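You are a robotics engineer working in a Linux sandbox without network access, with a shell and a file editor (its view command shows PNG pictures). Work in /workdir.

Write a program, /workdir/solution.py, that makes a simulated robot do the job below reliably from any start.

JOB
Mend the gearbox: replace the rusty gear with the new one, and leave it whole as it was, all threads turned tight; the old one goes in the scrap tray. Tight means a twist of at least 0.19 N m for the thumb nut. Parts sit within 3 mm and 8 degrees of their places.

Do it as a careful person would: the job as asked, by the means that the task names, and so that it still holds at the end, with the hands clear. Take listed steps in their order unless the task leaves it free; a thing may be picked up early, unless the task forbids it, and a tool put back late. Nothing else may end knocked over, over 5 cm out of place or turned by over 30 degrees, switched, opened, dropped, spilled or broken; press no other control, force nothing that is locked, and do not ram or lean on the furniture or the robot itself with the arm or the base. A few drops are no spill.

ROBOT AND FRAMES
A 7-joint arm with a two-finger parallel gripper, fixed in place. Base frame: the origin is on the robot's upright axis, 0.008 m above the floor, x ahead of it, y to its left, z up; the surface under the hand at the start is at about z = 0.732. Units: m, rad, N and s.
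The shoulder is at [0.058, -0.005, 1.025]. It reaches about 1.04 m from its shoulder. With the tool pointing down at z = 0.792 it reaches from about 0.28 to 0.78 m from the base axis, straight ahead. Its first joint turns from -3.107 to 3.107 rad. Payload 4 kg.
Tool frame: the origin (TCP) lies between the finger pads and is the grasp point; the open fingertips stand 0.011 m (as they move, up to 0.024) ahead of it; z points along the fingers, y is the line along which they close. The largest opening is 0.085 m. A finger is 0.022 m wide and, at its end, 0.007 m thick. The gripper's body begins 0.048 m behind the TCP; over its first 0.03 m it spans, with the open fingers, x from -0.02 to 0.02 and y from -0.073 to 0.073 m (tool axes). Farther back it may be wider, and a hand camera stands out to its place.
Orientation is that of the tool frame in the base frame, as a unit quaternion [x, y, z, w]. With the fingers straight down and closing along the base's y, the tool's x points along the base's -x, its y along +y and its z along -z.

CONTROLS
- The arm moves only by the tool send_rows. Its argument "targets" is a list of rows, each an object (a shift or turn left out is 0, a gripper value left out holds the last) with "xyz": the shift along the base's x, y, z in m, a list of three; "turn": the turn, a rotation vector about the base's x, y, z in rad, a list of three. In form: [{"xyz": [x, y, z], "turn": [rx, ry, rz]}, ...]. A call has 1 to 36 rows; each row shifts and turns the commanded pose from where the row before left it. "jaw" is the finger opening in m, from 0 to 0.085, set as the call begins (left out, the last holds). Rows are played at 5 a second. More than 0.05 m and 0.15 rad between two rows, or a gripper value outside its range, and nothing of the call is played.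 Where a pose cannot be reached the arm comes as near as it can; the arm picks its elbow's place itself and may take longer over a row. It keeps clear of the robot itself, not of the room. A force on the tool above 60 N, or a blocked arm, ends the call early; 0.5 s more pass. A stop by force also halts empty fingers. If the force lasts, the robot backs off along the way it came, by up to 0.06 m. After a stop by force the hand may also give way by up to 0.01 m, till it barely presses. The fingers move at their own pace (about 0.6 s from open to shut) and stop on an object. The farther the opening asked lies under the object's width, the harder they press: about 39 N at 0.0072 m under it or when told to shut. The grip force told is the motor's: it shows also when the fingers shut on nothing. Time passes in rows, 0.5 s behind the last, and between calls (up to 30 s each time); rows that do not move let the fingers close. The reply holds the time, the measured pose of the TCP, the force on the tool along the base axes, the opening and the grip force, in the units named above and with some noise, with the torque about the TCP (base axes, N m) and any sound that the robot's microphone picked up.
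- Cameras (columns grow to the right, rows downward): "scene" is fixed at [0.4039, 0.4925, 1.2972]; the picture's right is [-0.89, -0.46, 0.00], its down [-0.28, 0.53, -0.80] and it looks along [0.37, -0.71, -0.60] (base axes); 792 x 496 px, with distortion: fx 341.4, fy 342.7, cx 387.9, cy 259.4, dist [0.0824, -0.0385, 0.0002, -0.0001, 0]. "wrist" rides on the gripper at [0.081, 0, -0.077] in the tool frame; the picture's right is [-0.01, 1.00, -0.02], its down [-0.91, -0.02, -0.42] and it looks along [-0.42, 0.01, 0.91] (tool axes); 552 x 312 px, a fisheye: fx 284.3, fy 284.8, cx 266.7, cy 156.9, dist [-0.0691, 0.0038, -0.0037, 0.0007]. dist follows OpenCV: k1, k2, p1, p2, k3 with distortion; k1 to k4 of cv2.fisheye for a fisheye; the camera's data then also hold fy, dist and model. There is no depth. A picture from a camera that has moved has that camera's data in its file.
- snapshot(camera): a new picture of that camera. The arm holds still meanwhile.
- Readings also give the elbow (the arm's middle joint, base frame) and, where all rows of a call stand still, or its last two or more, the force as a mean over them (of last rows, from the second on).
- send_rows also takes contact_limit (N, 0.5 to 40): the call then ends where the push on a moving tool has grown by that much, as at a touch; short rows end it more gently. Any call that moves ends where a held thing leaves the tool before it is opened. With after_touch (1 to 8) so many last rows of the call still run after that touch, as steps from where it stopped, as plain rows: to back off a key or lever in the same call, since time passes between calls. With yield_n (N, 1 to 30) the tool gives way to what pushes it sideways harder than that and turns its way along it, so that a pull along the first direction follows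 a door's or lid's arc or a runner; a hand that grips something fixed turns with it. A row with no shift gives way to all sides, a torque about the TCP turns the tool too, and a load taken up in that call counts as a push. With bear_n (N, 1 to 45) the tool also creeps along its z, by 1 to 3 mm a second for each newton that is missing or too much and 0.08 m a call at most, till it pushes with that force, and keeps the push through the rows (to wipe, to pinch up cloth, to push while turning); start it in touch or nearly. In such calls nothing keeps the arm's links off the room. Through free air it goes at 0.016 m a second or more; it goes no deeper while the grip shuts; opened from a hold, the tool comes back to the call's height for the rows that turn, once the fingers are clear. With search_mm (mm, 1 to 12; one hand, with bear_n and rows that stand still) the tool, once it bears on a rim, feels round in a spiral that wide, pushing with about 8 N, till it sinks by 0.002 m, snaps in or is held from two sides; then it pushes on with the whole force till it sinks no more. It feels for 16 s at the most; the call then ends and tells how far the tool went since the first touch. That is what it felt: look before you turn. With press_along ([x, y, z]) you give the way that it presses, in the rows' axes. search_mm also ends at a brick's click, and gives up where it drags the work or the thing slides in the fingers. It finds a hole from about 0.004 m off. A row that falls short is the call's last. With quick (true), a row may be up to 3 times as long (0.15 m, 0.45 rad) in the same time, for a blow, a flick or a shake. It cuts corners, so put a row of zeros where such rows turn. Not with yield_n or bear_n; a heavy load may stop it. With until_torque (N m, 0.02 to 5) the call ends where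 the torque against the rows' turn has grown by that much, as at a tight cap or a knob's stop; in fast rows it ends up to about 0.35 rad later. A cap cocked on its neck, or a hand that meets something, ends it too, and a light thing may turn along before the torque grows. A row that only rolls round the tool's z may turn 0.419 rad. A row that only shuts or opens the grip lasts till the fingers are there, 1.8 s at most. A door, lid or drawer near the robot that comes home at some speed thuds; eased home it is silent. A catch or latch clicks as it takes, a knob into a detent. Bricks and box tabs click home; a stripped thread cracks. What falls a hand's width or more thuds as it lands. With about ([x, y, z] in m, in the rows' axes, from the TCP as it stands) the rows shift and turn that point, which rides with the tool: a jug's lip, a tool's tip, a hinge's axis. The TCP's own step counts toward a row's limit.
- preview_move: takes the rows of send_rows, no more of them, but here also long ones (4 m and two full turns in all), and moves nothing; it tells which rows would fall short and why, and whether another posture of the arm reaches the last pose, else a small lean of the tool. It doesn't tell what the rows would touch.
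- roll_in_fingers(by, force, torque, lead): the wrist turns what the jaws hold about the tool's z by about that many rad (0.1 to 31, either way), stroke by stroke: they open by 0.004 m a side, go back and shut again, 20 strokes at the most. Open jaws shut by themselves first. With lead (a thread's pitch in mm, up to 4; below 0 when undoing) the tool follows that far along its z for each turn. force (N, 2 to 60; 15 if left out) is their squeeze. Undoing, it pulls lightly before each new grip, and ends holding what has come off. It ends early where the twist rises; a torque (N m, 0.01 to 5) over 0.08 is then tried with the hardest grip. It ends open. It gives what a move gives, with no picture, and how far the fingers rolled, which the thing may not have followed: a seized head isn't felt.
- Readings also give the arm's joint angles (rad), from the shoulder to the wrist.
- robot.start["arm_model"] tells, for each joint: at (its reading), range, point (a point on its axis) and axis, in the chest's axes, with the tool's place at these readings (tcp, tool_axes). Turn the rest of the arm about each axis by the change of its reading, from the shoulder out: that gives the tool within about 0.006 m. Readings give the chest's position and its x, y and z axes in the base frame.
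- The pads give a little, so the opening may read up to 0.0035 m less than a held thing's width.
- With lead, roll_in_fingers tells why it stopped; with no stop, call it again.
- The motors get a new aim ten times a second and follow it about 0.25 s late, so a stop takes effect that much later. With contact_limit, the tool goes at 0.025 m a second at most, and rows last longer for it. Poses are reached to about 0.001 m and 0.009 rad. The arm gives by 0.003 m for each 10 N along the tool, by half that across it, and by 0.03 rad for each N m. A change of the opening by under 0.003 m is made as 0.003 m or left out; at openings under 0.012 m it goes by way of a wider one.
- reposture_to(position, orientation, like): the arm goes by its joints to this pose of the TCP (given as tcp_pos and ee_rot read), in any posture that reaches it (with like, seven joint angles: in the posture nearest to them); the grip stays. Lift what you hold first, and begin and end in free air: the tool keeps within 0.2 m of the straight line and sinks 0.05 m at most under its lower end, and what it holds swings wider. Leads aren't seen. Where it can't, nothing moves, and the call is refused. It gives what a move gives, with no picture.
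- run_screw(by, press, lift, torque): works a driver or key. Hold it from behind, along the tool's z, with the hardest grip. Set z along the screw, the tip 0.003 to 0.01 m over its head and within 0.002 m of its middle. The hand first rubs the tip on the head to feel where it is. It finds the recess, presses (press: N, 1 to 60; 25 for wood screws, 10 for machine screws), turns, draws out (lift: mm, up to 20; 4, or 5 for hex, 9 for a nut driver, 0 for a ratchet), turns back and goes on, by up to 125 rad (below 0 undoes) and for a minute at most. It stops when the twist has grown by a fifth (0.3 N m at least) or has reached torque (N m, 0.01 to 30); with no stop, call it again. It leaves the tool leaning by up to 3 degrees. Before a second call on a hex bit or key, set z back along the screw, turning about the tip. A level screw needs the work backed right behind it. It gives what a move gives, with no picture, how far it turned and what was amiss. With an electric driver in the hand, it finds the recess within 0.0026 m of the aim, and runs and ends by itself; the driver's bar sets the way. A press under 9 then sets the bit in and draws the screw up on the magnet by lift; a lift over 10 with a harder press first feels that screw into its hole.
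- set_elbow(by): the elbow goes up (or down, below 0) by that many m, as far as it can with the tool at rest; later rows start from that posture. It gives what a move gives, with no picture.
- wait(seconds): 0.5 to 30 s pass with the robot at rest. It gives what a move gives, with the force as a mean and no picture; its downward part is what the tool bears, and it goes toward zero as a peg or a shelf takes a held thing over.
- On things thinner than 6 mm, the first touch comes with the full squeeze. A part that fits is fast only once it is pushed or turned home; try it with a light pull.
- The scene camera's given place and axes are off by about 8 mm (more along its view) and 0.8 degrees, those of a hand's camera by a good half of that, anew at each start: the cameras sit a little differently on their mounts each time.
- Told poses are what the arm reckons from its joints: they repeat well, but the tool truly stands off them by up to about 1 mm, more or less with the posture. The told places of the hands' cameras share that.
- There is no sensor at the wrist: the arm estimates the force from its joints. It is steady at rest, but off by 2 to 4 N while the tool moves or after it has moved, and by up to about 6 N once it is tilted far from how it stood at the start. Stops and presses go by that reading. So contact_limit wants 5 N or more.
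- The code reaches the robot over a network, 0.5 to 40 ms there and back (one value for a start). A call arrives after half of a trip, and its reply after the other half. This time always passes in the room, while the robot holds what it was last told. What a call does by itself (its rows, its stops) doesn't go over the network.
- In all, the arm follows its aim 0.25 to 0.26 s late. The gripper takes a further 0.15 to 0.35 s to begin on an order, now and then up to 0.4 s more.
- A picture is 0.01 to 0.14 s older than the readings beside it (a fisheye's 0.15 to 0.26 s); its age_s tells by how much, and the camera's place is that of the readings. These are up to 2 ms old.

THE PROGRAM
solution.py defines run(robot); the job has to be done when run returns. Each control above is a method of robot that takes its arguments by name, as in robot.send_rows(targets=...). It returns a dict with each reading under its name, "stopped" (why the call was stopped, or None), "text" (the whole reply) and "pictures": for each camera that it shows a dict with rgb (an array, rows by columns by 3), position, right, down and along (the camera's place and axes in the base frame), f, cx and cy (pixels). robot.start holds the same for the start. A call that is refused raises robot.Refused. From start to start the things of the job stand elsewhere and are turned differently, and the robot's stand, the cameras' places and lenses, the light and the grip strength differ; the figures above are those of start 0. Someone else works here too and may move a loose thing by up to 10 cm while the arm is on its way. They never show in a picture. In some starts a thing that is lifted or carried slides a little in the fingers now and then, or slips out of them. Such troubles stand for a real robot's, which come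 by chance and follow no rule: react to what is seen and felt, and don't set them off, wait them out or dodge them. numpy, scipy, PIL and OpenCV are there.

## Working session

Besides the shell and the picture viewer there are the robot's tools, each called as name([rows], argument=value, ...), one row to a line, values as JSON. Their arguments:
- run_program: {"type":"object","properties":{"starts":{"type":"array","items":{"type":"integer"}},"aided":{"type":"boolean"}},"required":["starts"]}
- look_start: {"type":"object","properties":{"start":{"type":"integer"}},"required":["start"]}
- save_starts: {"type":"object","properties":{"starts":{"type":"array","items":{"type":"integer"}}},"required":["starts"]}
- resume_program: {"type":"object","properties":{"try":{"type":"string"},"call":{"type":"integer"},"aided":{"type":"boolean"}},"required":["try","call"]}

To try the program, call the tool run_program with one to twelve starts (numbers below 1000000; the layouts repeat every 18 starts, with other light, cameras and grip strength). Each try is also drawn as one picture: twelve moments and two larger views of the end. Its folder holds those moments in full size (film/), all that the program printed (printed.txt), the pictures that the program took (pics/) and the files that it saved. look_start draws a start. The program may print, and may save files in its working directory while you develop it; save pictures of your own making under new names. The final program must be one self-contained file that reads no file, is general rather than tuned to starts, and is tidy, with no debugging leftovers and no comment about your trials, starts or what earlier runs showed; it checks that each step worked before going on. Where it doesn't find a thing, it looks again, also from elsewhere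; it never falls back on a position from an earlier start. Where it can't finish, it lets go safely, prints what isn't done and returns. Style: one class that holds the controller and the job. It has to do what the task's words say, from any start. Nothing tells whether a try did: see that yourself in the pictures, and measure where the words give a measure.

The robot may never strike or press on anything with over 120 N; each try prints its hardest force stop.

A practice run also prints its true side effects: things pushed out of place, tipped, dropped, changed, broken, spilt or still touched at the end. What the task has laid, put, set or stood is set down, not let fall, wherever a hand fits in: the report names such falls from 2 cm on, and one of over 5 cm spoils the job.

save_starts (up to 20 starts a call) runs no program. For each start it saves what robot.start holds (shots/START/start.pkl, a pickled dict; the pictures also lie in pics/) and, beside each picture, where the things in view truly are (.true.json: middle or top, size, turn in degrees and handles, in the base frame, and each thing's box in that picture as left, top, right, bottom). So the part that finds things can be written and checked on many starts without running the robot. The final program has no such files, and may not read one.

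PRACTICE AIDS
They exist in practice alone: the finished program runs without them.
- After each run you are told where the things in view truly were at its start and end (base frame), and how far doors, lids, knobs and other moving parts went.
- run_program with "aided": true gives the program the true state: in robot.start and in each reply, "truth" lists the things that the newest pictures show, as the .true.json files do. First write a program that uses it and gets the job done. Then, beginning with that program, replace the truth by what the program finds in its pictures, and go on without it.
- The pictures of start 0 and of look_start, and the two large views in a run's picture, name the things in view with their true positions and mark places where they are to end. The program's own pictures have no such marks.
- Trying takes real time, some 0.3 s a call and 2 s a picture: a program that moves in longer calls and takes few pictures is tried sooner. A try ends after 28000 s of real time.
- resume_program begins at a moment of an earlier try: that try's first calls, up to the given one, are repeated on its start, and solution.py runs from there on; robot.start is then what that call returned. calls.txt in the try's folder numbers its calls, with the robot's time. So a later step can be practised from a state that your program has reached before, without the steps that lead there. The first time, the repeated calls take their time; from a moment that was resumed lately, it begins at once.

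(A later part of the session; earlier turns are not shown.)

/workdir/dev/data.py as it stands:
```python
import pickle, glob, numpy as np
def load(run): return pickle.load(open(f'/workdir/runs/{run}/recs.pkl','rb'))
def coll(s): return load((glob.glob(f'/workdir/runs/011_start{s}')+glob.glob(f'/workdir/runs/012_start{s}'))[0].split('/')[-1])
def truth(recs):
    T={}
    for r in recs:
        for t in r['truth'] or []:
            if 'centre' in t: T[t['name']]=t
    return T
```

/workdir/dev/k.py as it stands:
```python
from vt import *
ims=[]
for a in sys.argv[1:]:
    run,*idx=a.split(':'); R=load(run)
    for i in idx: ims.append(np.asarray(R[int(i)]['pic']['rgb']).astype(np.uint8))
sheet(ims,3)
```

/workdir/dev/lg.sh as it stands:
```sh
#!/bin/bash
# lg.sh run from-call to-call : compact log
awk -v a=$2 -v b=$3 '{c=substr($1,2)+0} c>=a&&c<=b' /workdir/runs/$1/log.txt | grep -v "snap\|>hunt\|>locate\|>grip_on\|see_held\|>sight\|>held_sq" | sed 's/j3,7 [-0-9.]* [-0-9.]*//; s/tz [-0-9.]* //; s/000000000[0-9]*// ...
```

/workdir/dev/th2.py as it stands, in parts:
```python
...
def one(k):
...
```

```bash
cd /workdir/dev; python3 k.py 031_start29:16:17:19; cat vt.py; cat mkset.py
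```

```text
import sys,time; sys.path.insert(0,'/workdir/dev'); sys.path.insert(0,'/workdir/src')
from data import *; from vision import *
def hand_of(r):
    h=frame(r['tcp_pos']); h[:3,:3]=Rotation.from_quat(r['ee_rot']).as_matrix()@np.diag([-1,1,-1]); return h
def view(r): return make_view(r['pic'],hand_of(r),r['grip_width'])
def tpose(t): return frame([*t['centre'][:2],t['foot_top_z'][0]],math.radians(t['yaw']))
def err(a,b): o=offset(a,b); return np.r_[o[:3]*1e3,np.degrees(o[3:])].round(1).tolist()
def draw(v,mount,items,scale=2,mask=False):
    rgb=v.rgb*(0.5+0.5*clear_pixels(v,mount)[...,None])+(1-clear_pixels(v,mount)[...,None])*[0,0.15,0] if mask else v.rgb
    im=cv2.resize((rgb*255).astype(np.uint8),None,fx=scale,fy=scale,interpolation=cv2.INTER_CUBIC)
    for part,pose,*o in items:
        s=visible(part,v,mount,pose,o[0] if o else ())
        if not s.any(): continue
        m=match(part,v,mount,pose,s,2)
        for q,h in zip(project(v,mount,placed(pose,part.points[s])),m.hits): cv2.circle(im,tuple(np.round(((q+.5)*scale-.5)*16).astype(int).tolist()),16,(0,255,255) if h else (255,0,0),-1,cv2.LINE_AA,4)
    return im
def sheet(ims,cols,f='/workdir/pics/a.png'):
    ims=list(ims)+[ims[0]*0]*(-len(ims)%cols); cv2.imwrite(f,np.vstack([np.hstack(ims[i:i+cols]) for i in range(0,len(ims),cols)])[...,::-1])
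"""collects recorded hunts into sets/hunts.pkl"""
import sys,re,glob,os; sys.path.insert(0,'/workdir')
from vt import *
out=[]
for d in sorted(glob.glob('/workdir/runs/0[2-9]*')):
    if not os.path.exists(d+'/recs.pkl'): continue
    L=open(d+'/log.txt').read().split('\n')
    if not any('>hunt' in l for l in L): continue
    R=load(d.split('/')[-1]); snap=0; n=0; lastreach={}; pend=None
    for l in L:
        m=re.search(r'snap (\d+)',l)
        if m:
            snap=int(m[1])
            if pend: lastreach.setdefault(pend,snap); pend=None
        m=re.search(r">reach_for \['([a-z ]+)",l)
        if m: pend=m[1]
        if '>locate' in l: n=0
        m=re.search(r">hunt \['([a-z ]+)",l)
        if m and 'at' in R[snap] and m[1] in lastreach and snap+2<len(R):
            out.append(dict(run=d.split('/')[-1],i=snap,name=m[1],n=n,recs=R[snap:snap+3],ref=R[lastreach[m[1]]])); n+=1
pickle.dump(out,open('/workdir/dev/hunts.pkl','wb'))
print(len(out)); print([(k,h['run'][2:].replace('_start','/'),h['i'],h['name']) for k,h in enumerate(out) if h['n']==0])
```

View /workdir/pics/a.png

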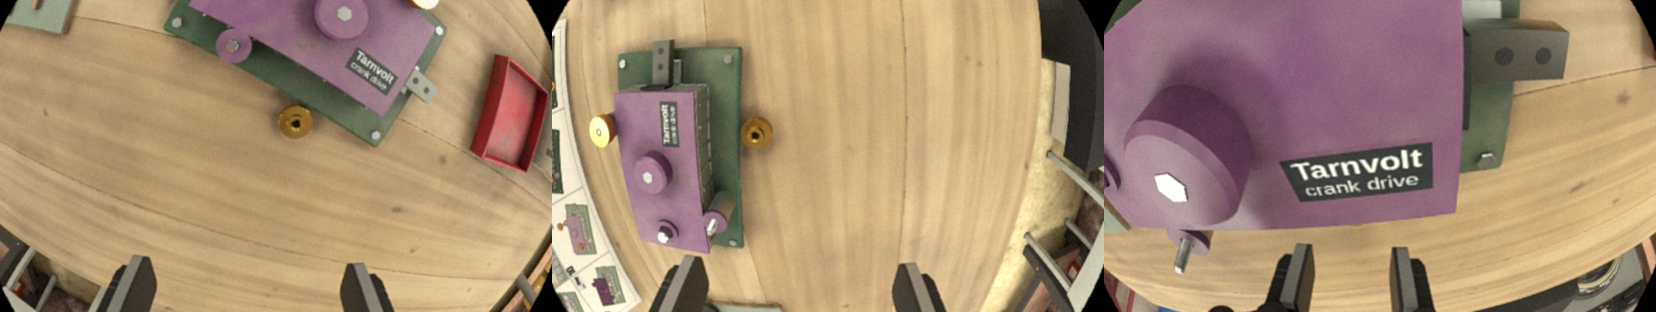

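```bash
cd /workdir/dev; dmesg 2>/dev/null | tail -3; cat /sys/fs/cgroup/memory.events 2>/dev/null; python3 mkset.py | cut -c1-3000; cat ed.py
```

```text
254
[(0, '1/11', 33, 'new gear'), (2, '1/12', 22, 'rod'), (4, '1/12', 29, 'rod'), (6, '1/12', 36, 'rod'), (8, '1/12', 43, 'rod'), (10, '1/12', 50, 'rod'), (12, '1/12', 57, 'rod'), (16, '1/12', 70, 'rod'), (18, '1/12', 77, 'rod'), (20, '1/12', 84, 'rod'), (24, '1/6', 22, 'rod'), (25, '2/4', 19, 'cover'), (33, '6/13', 16, 'second nut'), (34, '6/13', 29, 'old gear'), (35, '6/13', 35, 'old gear'), (45, '6/14', 19, 'cover'), (51, '6/16', 16, 'second nut'), (57, '6/2', 16, 'second nut'), (61, '6/2', 32, 'cover'), (62, '6/2', 39, 'rod'), (63, '6/2', 46, 'old gear'), (64, '6/2', 51, 'old gear'), (72, '6/3', 26, 'old gear'), (73, '6/3', 34, 'new gear'), (74, '6/3', 44, 'new gear'), (75, '6/3', 53, 'rod'), (76, '6/3', 81, 'second nut'), (77, '6/5', 13, 'first nut'), (79, '6/5', 21, 'first nut'), (80, '6/7', 13, 'first nut'), (87, '6/7', 35, 'first nut'), (95, '6/7', 60, 'first nut'), (103, '6/7', 86, 'first nut'), (104, '6/7', 102, 'old gear'), (105, '6/7', 118, 'new gear'), (106, '6/7', 122, 'new gear'), (107, '6/7', 136, 'cover'), (108, '6/7', 144, 'first nut'), (114, '6/7', 163, 'first nut'), (120, '6/7', 182, 'first nut'), (126, '6/7', 201, 'first nut'), (132, '6/7', 220, 'first nut'), (138, '6/7', 239, 'first nut'), (144, '6/7', 258, 'first nut'), (150, '6/7', 278, 'first nut'), (151, '6/7', 282, 'first nut'), (152, '7/21', 43, 'washer'), (153, '7/21', 49, 'washer'), (154, '7/21', 55, 'washer'), (155, '7/21', 61, 'washer'), (156, '7/21', 67, 'washer'), (157, '7/21', 73, 'washer'), (158, '7/21', 79, 'washer'), (159, '7/21', 85, 'washer'), (160, '7/21', 91, 'washer'), (161, '7/23', 57, 'first nut'), (162, '7/27', 39, 'new gear'),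 (163, '7/27', 71, 'second nut'), (165, '7/28', 34, 'new gear'), (166, '7/28', 43, 'new gear'), (167, '7/28', 52, 'new gear'), (168, '7/28', 82, 'second nut'), (170, '1/29', 16, 'first nut'), (171, '1/29', 22, 'first nut'), (172, '1/29', 28, 'first nut'), (173, '1/29', 34, 'first nut'), (174, '1/29', 40, 'first nut'), (175, '1/29', 46, 'first nut'), (176, '1/29', 52, 'first nut'), (177, '1/29', 58, 'first nut'), (178, '1/29', 64, 'first nut'), (179, '1/30', 19, 'second nut'), (181, '1/30', 29, 'second nut'), (182, '1/30', 38, 'cover'), (183, '1/30', 52, 'old gear'), (185, '1/30', 61, 'old gear'), (186, '1/30', 67, 'old gear'), (187, '1/30', 73, 'old gear'), (188, '1/30', 79, 'old gear'), (189, '1/30', 85, 'old gear'), (190, '1/30', 91, 'old gear'), (191, '1/30', 97, 'old gear'), (192, '1/30', 103, 'old gear'), (193, '1/31', 19, 'second nut'), (194, '1/31', 58, 'cover'), (196, '1/32', 19, 'second nut'), (197, '1/32', 26, 'second nut'), (198, '1/32', 38, 'rod'), (199, '1/32', 47, 'old gear'), (205, '1/32', 76, 'new gear'), (213, '1/32', 104, 'new gear'), (214, '1/32', 135, 'second nut'), (215, '1/32', 142, 'second nut'), (216, '1/33', 16, 'first nut'), (217, '1/33', 25, 'second nut'), (219, '1/33', 34, 'second nut'), (220, '1/33', 40, 'second nut'), (221, '1/33', 46, 'second nut'), (222, '1/33', 52, 'second nut'), (223, '1/33', 58, 's
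class Ed:
    def __init__(s,p): s.p='/workdir/'+p; s.s=open(s.p).read()
    def __enter__(s): return s
    def __exit__(s,t,*a):
        if t is None: open(s.p,'w').write(s.s)
    def sub(s,a,b):
        assert s.s.count(a)==1,(s.s.count(a),a); s.s=s.s.replace(a,b)
    def cut(s,a,b,new):
        i=s.s.index(a); j=s.s.index(b,i); s.s=s.s[:i]+new+s.s[j:]
```

```bash
cd /workdir/dev; cat > mem.py <<'E'
import resource,sys
from th2 import *
for k in sys.argv[1:]:
    b=resource.getrusage(0).ru_maxrss/1e3; print(one(int(k))[0], b, resource.getrusage(0).ru_maxrss/1e3)
E
python3 mem.py 170 183 182; cd ..; for s in 32 38; do echo == $s; grep -E "HUNT|DROP|PLAN|<insert F|<held_square F" runs/031_start$s/log.txt | cut -c1-120 ; done
```

```text
170 first nut q0.82 col0.88 err[0, 0, 0] tilt 180/180 5s 511.132 1119.068
183 old gear q0.91 col0.90 err[1, 1, 5] tilt 180/180 7s 1119.068 1865.68
182 cover q0.94 col0.74 err[4, 3, -4] tilt 17/17 8s 1865.68 2403.58
== 32
[85 276] DROP ('second nut', 'take_off')
[98 306]    HUNT second nut 0.79 [499.9, 41.4, 794.3] tilt 175 [([0.496, 0.2, 0.748], 0), ([0.5, 0.041, 0.794], 180)]
[98 306]    PLAN second nut 36 roll 2.72 tilt 0.42 pinch [-6.0, -0.0, -21.5]
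[125 377]    HUNT second nut 0.73 [532.6, -120.7, 753.7] tilt 90 [([0.496, 0.2, 0.748], 0), ([0.532, -0.121, 0.754], 90)
[125 377]    PLAN second nut 36 roll -0.71 tilt 0.42 pinch [-0.0, -0.0, -16.5]
[160 455] DROP ('rod', 'take_off')
[173 480]    HUNT rod 0.91 [461.3, -32.6, 749.0] tilt 20 [([0.46, -0.032, 0.749], 162)]
[173 480]    PLAN rod 44 roll 0.48 tilt 0.15 pinch [0.0, 0.0, -21.0]
[203 546]    HUNT old gear 0.65 [557.6, 83.4, 763.4] tilt 1 []
[209 567]    HUNT old gear 0.49 [556.8, 83.2, 764.3] tilt 0 []
[215 589]    HUNT old gear 0.28 [558.3, 464.1, 753.8] tilt 40 [([0.558, 0.084, 0.769], 0)]
[221 612]    HUNT old gear 0.58 [558.4, 76.0, 770.9] tilt 5 [([0.558, 0.084, 0.769], 0)]
[227 634]    HUNT old gear 0.3 [395.7, -53.7, 757.7] tilt 154 [([0.558, 0.084, 0.769], 0)]
[233 656]    HUNT old gear 0.38 [125.1, 420.0, 761.9] tilt 150 []
[233 656]    PLAN old gear 38 roll 0.27 tilt 0.0 pinch [-0.0, -0.0, -20.0]
[257 716]    PLAN new gear 38 roll -1.07 tilt 0.06 pinch [0.0, -0.0, -20.0]
[259 720]    PLAN new gear 38 roll -1.06 tilt 0.06 pinch [0.0, 0.0, -20.0]
[265 735]    <held_square False
[266 738] DROP ('new gear', 'put_on')
[279 763]    HUNT new gear 0.52 [514.5, 39.7, 783.3] tilt 117 [([0.544, 0.053, 0.782], 43)]
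[285 785]    HUNT new gear 0.34 [456.7, 54.3, 797.3] tilt 124 [([0.544, 0.053, 0.782], 43)]
[291 806]    HUNT new gear 0.61 [544.6, 49.9, 777.4] tilt 142 [([0.544, 0.053, 0.782], 43)]
[297 828]    HUNT new gear 0.53 [545.1, 49.9, 776.7] tilt 140 [([0.544, 0.053, 0.782], 43)]
[303 850]    HUNT new gear 0.23 [586.8, 58.3, 786.6] tilt 45 [([0.544, 0.053, 0.782], 43)]
[309 872]    HUNT new gear 0.37 [500.7, -27.8, 766.2] tilt 43 [([0.544, 0.053, 0.782], 43)]
[315 893]    HUNT new gear 0.62 [542.6, 49.9, 776.6] tilt 35 [([0.544, 0.053, 0.782], 43)]
[321 915]    HUNT new gear 0.55 [544.4, 49.8, 778.5] tilt 43 [([0.544, 0.053, 0.782], 43)]
[321 915]    PLAN new gear 38 roll 1.73 tilt 0.0 pinch [6.0, -0.0, -22.0]
[327 934]    <held_square False
[341 969]    PLAN new gear 38 roll 2.28 tilt 0.0 pinch [-0.0, 0.0, -20.0]
[347 990]    HUNT new gear 0.77 [465.8, -189.6, 743.0] tilt 0 [([0.466, -0.189, 0.75], 0)]
[347 990]    PLAN new gear 38 roll 2.31 tilt 0.0 pinch [0.0, -0.0, -20.0]
[362 1026]    PLAN rod 44 roll -0.36 tilt 0.0 pinch [0.0, 0.0, -21.0]
[364 1032]    PLAN rod 44 roll -0.36 tilt 0.0 pinch [0.0, -0.0, -21.0]
[379 1059]    PLAN cover 48 roll 0.28 tilt 0.0 pinch [0.0, -0.0, -19.5]
[381 1063]    PLAN cover 48 roll 0.28 tilt 0.0 pinch [0.0, -0.0, -19.5]
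[396 1090]    PLAN first nut 36 roll 0.0 tilt 0.0 pinch [-0.0, -0.0, -16.5]
[448 1245]    PLAN second nut 36 roll -0.0 tilt 0.0 pinch [-0.0, -0.0, -16.5]
[455 1258] DROP ('second nut', 'put_on')
[468 1283]    HUNT second nut 0.91 [535.5, -83.2, 747.7] tilt 180 [([0.555, 0.138, 0.794], 0), ([0.535, -0.109, 0.821], 
[468 1283]    PLAN second nut 36 roll 0.0 tilt 0.42 pinch [-3.0, 0.0, -23.5]
[474 1302]    <held_square False
[493 1347]    HUNT second nut 0.8 [545.3, -109.1, 753.3] tilt 90 [([0.555, 0.138, 0.794], 0), ([0.545, -0.109, 0.754], 9
[493 1347]    PLAN second nut 36 roll -0.71 tilt 0.42 pinch [0.0, -0.0, -16.5]
[499 1367]    <held_square False
[514 1401]    PLAN second nut 36 roll -0.0 tilt 0.0 pinch [-0.0, 0.0, -16.5]
== 38
[55 180] DROP ('first nut', 'take_off')
[68 209]    HUNT first nut 0.84 [609.0, 100.8, 739.0] tilt 180 [([0.609, 0.101, 0.739], 180), ([0.757, 0.101, 0.785], 0)
[68 209]    PLAN first nut 36 roll 0.31 tilt 0.36 pinch [-6.0, -0.0, -21.5]
[81 245]    HUNT first nut 0.86 [609.1, 100.9, 738.1] tilt 180 [([0.609, 0.101, 0.739], 180), ([0.757, 0.101, 0.785], 0)
[81 245]    PLAN first nut 36 roll 0.31 tilt 0.42 pinch [-3.0, 0.0, -23.5]
[94 281]    HUNT first nut 0.89 [608.9, 100.9, 738.3] tilt 180 [([0.609, 0.101, 0.739], 180), ([0.757, 0.101, 0.785], 0)
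[94 281]    PLAN first nut 36 roll 0.31 tilt 0.42 pinch [-3.0, -0.0, -23.5]
[107 317]    HUNT first nut 0.89 [609.0, 100.9, 738.3] tilt 180 [([0.609, 0.101, 0.739], 180), ([0.757, 0.101, 0.785], 0
[107 317]    PLAN first nut 36 roll 0.31 tilt 0.42 pinch [-3.0, 0.0, -23.5]
[120 353]    HUNT first nut 0.88 [609.1, 100.8, 739.5] tilt 180 [([0.609, 0.101, 0.739], 180), ([0.757, 0.101, 0.785], 0
[120 353]    PLAN first nut 36 roll 0.31 tilt 0.36 pinch [-6.0, -0.0, -21.5]
[145 416]    HUNT first nut 0.74 [554.6, 32.9, 743.5] tilt 91 [([0.555, 0.033, 0.745], 90), ([0.757, 0.101, 0.785], 0)]
[145 416]    PLAN first nut 36 roll -0.71 tilt 0.42 pinch [0.0, -0.0, -16.5]
[245 686]    PLAN new gear 38 roll -0.17 tilt 0.18 pinch [-3.0, 0.0, -21.0]
[247 690]    PLAN new gear 38 roll -0.17 tilt 0.18 pinch [-3.0, 0.0, -21.0]
[253 704]    <held_square False
[264 724]    PLAN new gear 38 roll -2.01 tilt 0.0 pinch [0.0, -0.0, -20.0]
[270 743]    HUNT new gear 0.82 [597.8, 262.2, 734.1] tilt 5 [([0.599, 0.262, 0.741], 0)]
[270 743]    PLAN new gear 38 roll -2.73 tilt 0.0 pinch [-0.0, -0.0, -20.0]
[278 772]    <held_square False
[289 793]    PLAN new gear 38 roll -1.9 tilt 0.0 pinch [-0.0, 0.0, -20.0]
[295 811]    HUNT new gear 0.85 [598.3, 261.7, 734.0] tilt 3 [([0.599, 0.261, 0.741], 0)]
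[295 811]    PLAN new gear 38 roll -2.71 tilt 0.0 pinch [0.0, -0.0, -20.0]
[302 838]    <held_square False
[313 858]    PLAN new gear 38 roll -1.88 tilt 0.0 pinch [-0.0, 0.0, -20.0]
[319 876]    HUNT new gear 0.77 [599.5, 262.1, 734.2] tilt 0 [([0.6, 0.261, 0.741], 0)]
[319 876]    PLAN new gear 38 roll -1.96 tilt 0.0 pinch [-0.0, 0.0, -20.0]
[338 929]    PLAN rod 44 roll 1.88 tilt 0.0 pinch [-0.0, -0.0, -21.0]
[340 935]    PLAN rod 44 roll 1.88 tilt 0.0 pinch [-0.0, -0.0, -21.0]
[347 951] DROP ('rod', 'put_on')
[360 980]    HUNT rod 0.85 [698.0, 111.9, 769.8] tilt 19 [([0.698, 0.111, 0.77], 19)]
[360 980]    PLAN rod 44 roll 0.92 tilt 0.15 pinch [0.0, -0.0, -21.0]
[376 1024]    HUNT rod 0.85 [697.1, 110.9, 768.4] tilt 18 [([0.697, 0.11, 0.769], 18)]
[376 1024]    PLAN rod 44 roll 0.8 tilt 0.15 pinch [3.0, 0.0, -21.0]
[392 1069]    HUNT rod 0.74 [694.8, 110.2, 761.9] tilt 0 [([0.695, 0.109, 0.763], 0)]
[392 1069]    PLAN rod 44 roll 1.9 tilt 0.0 pinch [-0.0, -0.0, -21.0]
[409 1111]    PLAN cover 48 roll 1.92 tilt 0.0 pinch [0.0, -0.0, -19.5]
[411 1115]    PLAN cover 48 roll 1.92 tilt 0.0 pinch [-0.0, 0.0, -19.5]
[426 1143]    PLAN first nut 36 roll 0.0 tilt 0.0 pinch [-0.0, -0.0, -16.5]
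[478 1301]    PLAN second nut 36 roll 0.0 tilt 0.0 pinch [-0.0, -0.0, -16.5]
[485 1315] DROP ('second nut', 'put_on')
[498 1341]    HUNT second nut 0.88 [740.7, 98.9, 785.8] tilt 0 [([0.631, 0.123, 0.785], 0), ([0.74, 0.099, 0.785], 0)]
[498 1341]    PLAN second nut 36 roll -0.0 tilt 0.0 pinch [-0.0, 0.0, -16.5]
```

```bash
cd /workdir; dev/lg.sh 031_start38 245 290 150 | grep -v "send"; echo; dev/lg.sh 031_start32 185 196 150
```

```text
245 >is_seated ['washer'] 
245 fit WASHER 1 q 0.96 d [-0.3,-0.5,-0.6,0.2,-0.1,0.0] at [683.9,129.1,745.5]
245 <is_seated True
245 >is_seated ['bush'] 
245 fit BUSH 1 q 0.71 d [-0.2,0.0,0.5,-0.0,-0.1,-0.0] at [684.5,129.3,749.5]
245 <is_seated True
245 <check_shaft True
245 >put_on ['washer'] 
245 <put_on True
245 >put_on ['bush'] 
245 <put_on True
245 >put_on ['new gear'] 
245 >pick ['new gear'] 
245 PLAN new gear 38 roll -0.17 tilt 0.18 pinch [-3.0,0.0,-21.0]
247 fit GEAR 1 q 1.0 d [-0.7,0.1,-0.2,-0.0,-0.0,-11.5] at [738.0,359.9,739.6]
247 <sight True
247 >reach_for ['new gear'] 
247 PLAN new gear 38 roll -0.17 tilt 0.18 pinch [-3.0,0.0,-21.0]
249 fit GEAR 1 q 0.8 d [0.1,0.2,-0.0,-0.0,0.0,-0.9] at [737.7,360.0,740.8]
252 >lift [] new gear
253 <lift True
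253 <pick True
253 <held_square False
253 >park [] new gear
255 fit GEAR 1 q 0.51 d [0.2,-0.2,3.3,2.3,0.0,-1.4] at [595.5,261.6,747.2]
255 in hand [6.9,6.1,0.3,9.6,-7.6,-102.6]
259 <put_on False
260 >follow_case [] 
264 fit OPEN 2 q 0.61 d [-0.8,-0.4,-0.0,-0.0,0.0,-0.1] at [686.0,127.6,731.0]
264 >put_on ['new gear'] 
264 >pick ['new gear'] 
264 PLAN new gear 38 roll -2.01 tilt 0.0 pinch [0.0,-0.0,-20.0]
266 fit GEAR 1 q 0.55 d [-0.7,-1.5,-3.0,-3.7,-0.8,-4.2] at [601.7,278.2,722.6]
266 <sight False
270 HUNT new gear 0.82 [597.8,262.2,734.1] tilt 5 [([0.599,0.262,0.741],0)]
270 >reach_for ['new gear'] 
270 PLAN new gear 38 roll -2.73 tilt 0.0 pinch [-0.0,-0.0,-20.0]
273 set_ 0 {'by': 0.2} p [600.7,268.9,790.7] e [0.8,0.2,-0.3] f [0.3,1.3,-0.1] w 0.0375 out of reach,approached as far as the arm can: row 1
274 fit GEAR 1 q 0.71 d [0.3,-0.6,-0.0,0.0,0.0,4.7] at [599.2,262.3,730.1]
277 >lift [] new gear
278 <lift True
278 <pick True
278 <held_square False
278 >park [] new gear
280 fit GEAR 1 q 0.55 d [-1.2,-0.2,1.1,1.0,0.7,4.8] at [604.4,268.7,746.7]
280 in hand [0.3,-4.1,0.3,1.6,4.1,42.8]
284 <put_on False
285 >follow_case [] 
289 fit OPEN 2 q 0.61 d [-1.0,-0.9,-0.0,-0.0,0.0,-0.1] at [685.7,127.6,731.0]
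289 >put_on ['new gear'] 
289 >pick ['new gear'] 
289 PLAN new gear 38 roll -1.9 tilt 0.0 pinch [-0.0,0.0,-20.0]

185 send 6 p [405.9,-47.6,795.7] e [0.4,-0.4,-0.0] f [-0.3,-0.5,-0.8] w 0.0443 
186 fit ROD 1 q 0.69 d [0.9,1.2,-0.6,-0.0,-0.0,2.2] at [399.2,-49.9,739.7]
186 <sight True
186 <take_off True
186 >discard_old_gear [] 
186 >pick ['old gear'] 
186 >reach_for ['old gear'] 
187 send 16 {'jaw': 0.038} p [552.6,81.3,820.6] e [-0.2,-0.2,-0.2] f [-0.1,0.2,0.5] w 0.0383 
188 fit RUSTY 1 q 0.88 d [-0.3,-0.1,-0.0,0.0,-0.0,0.0] at [558.6,83.7,759.0]
189 send 5 p [553.0,81.1,812.4] e [-0.2,-0.1,-0.1] f [0.3,-0.4,1.2] w 0.0383 
190 send 9 {'cl': 6} p [553.0,81.2,792.7] e [-0.2,-0.0,0.2] f [0.8,-2.1,1.1] w 0.0383 
191 send 1 {'jaw': 0.0} p [553.1,81.2,792.8] e [-0.1,-0.0,0.3] f [0.9,-1.9,1.0] w 0.03 
191 >draw_off_shaft [] old gear
191 >lift [] old gear
192 send 6 {'cl': 9} p [553.7,81.3,805.2] e [0.5,0.1,1.4] f [-0.1,-0.5,2.4] w 0.0 stopped in row 6: the held thing left the tool; the commanded pose i
192 !lift InterruptedError('the old gear slipped out of the fingers')
192 !draw_off_shaft InterruptedError('the old gear slipped out of the fingers')
192 !pick InterruptedError('the old gear slipped out of the fingers')
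192 !discard_old_gear InterruptedError('the old gear slipped out of the fingers')
193 send 6 p [553.8,81.3,813.7] e [0.1,0.0,-21.5] f [1.0,0.0,1.6] w 0.0 stopped in row 2: the held thing left the tool; the commanded pose is now the 
193 >follow_case [] 
194 send 17 {'jaw': 0.085} p [540.0,75.3,930.1] e [-0.1,-0.3,-0.2] f [0.7,-1.5,1.1] w 0.0853 
196 send 18 {'jaw': 0.085} p [539.8,75.6,930.4] e [-0.3,-0.0,0.1] f [1.1,-0.5,-0.1] w 0.0853 
```

```bash
cd /workdir; grep "snap" runs/031_start38/log.txt | awk '{c=substr($1,2)+0} c>=247&&c<=325' | tr -d '\n' | sed 's/  */ /g'; echo; dev/lg.sh 031_start38 290 330 150 | grep  "fit GEAR\|in hand"; grep -A14 "^\[266" runs/031_start38/log.txt | grep "fit" | cut -c1-130 | head -20; cd dev; python3 k.py 031_start38:67:68:69:72:73:75:76:79:82
```

```text
[247 690] snap 71[249 695] snap 72[255 708] snap 73[262 720] snap 74[264 724] snap 75[266 732] snap 76[268 736] snap 77[270 743] snap 78[274 763] snap 79[280 775] snap 80[287 789] snap 81[289 793] snap 82[291 801] snap 83[293 804] snap 84[295 811] snap 85[298 829] snap 86[304 841] snap 87[311 854] snap 88[313 858] snap 89[315 866] snap 90[317 869] snap 91[319 876] snap 92[321 892] snap 93
291 fit GEAR 1 q 0.14 d [-1.3,-1.5,-1.0,-0.0,-0.0,-2.4] at [472.9,191.9,730.0]
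298 fit GEAR 1 q 0.76 d [0.6,-0.6,-0.0,0.0,0.0,5.6] at [599.5,262.0,730.1]
304 fit GEAR 1 q 0.55 d [-1.4,0.4,0.8,1.4,0.5,4.8] at [604.9,268.2,745.2]
304 in hand [0.3,-3.9,0.2,1.3,3.5,42.5]
315 fit GEAR 1 q 0.29 d [0.6,-0.1,-2.2,-6.4,11.0,-12.5] at [473.7,190.5,728.4]
321 fit GEAR 1 q 0.61 d [0.2,0.1,-0.0,0.0,0.0,-0.6] at [599.4,261.4,730.4]
329 fit GEAR 1 q 0.59 d [-0.8,-0.4,-0.8,-1.2,4.5,3.1] at [687.6,123.8,792.0]
329 in hand [-0.1,0.1,0.9,-0.0,-0.0,2.4]
[266 732]      fit GEAR 1 q 0.78 d [1.3, 0.8, -4.7, 0.0, 0.0, -0.4] at [598.5, 263.3, 726.3]
[266 732]      fit GEAR 1 q 0.81 d [1.3, 1.0, -4.9, 0.0, 0.0, 10.5] at [598.5, 263.4, 726.1]
[266 732]      fit GEAR 1 q 0.74 d [1.3, 0.4, -4.6, 0.0, 0.0, -11.1] at [598.6, 263.2, 726.4]
[266 732]      fit GEAR 1 q 0.81 d [-0.3, 1.4, -2.3, 2.3, 2.9, 0.5] at [597.9, 261.7, 728.7]
[266 732]      fit GEAR 1 q 0.78 d [-1.1, 1.0, -4.5, 3.8, 6.1, -0.9] at [597.5, 266.1, 721.7]
[266 732]      fit GEAR 1 q 0.81 d [0.3, -0.3, -3.3, 0.3, 2.3, -3.2] at [595.8, 265.5, 723.0]
[266 732]      fit GEAR 1 q 0.78 d [1.8, 0.0, -0.7, 0.3, -3.8, -3.4] at [595.8, 263.6, 725.5]
[266 732]      fit GEAR 1 q 0.81 d [0.7, 0.6, 2.2, 2.0, -5.8, 1.7] at [597.9, 261.5, 728.4]
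[266 732]      fit GEAR 1 q 0.8 d [-0.1, 1.8, 1.5, 7.0, -1.9, 2.3] at [599.1, 261.9, 727.6]
[266 732]      fit GEAR 1 q 0.78 d [-1.3, 2.8, -0.9, 8.9, 5.1, 0.6] at [598.5, 263.7, 724.9]
[266 732]      fit GEAR 1 q 0.7 d [1.6, 1.1, -4.7, 0.0, 0.0, -12.8] at [598.8, 263.3, 726.3]
[266 732]      fit GEAR 1 q 0.78 d [1.4, 1.7, -4.7, 0.0, 0.0, -2.7] at [598.5, 263.3, 726.3]
[266 732]      fit GEAR 1 q 0.78 d [1.8, 0.6, -4.8, 0.0, 0.0, -22.6] at [598.9, 263.3, 726.2]
[266 732]      fit GEAR 1 q 0.8 d [-0.1, 2.3, -1.8, 2.1, 3.1, -12.9] at [598.1, 261.3, 729.2]
[266 732]      fit GEAR 1 q 0.81 d [-1.6, 1.2, -3.5, 3.2, 7.5, -3.8] at [597.8, 265.3, 722.7]
[266 732]      fit GEAR 1 q 0.81 d [0.3, 0.0, -3.5, 0.4, 2.3, -6.9] at [595.8, 265.5, 723.1]
[266 732]      fit GEAR 1 q 0.77 d [1.8, 0.4, -0.7, 0.4, -3.7, -7.0] at [595.7, 263.5, 725.7]
[266 732]      fit GEAR 1 q 0.81 d [0.8, 0.9, 2.3, 1.7, -5.8, -1.9] at [598.0, 261.4, 728.6]
[266 732]      fit GEAR 1 q 0.83 d [0.4, 1.9, 1.2, 6.1, -2.4, -1.3] at [599.4, 262.2, 727.3]
[266 732]      fit GEAR 1 q 0.77 d [-1.4, 2.2, -0.6, 6.4, 5.3, -1.3] at [599.5, 263.4, 725.4]
```

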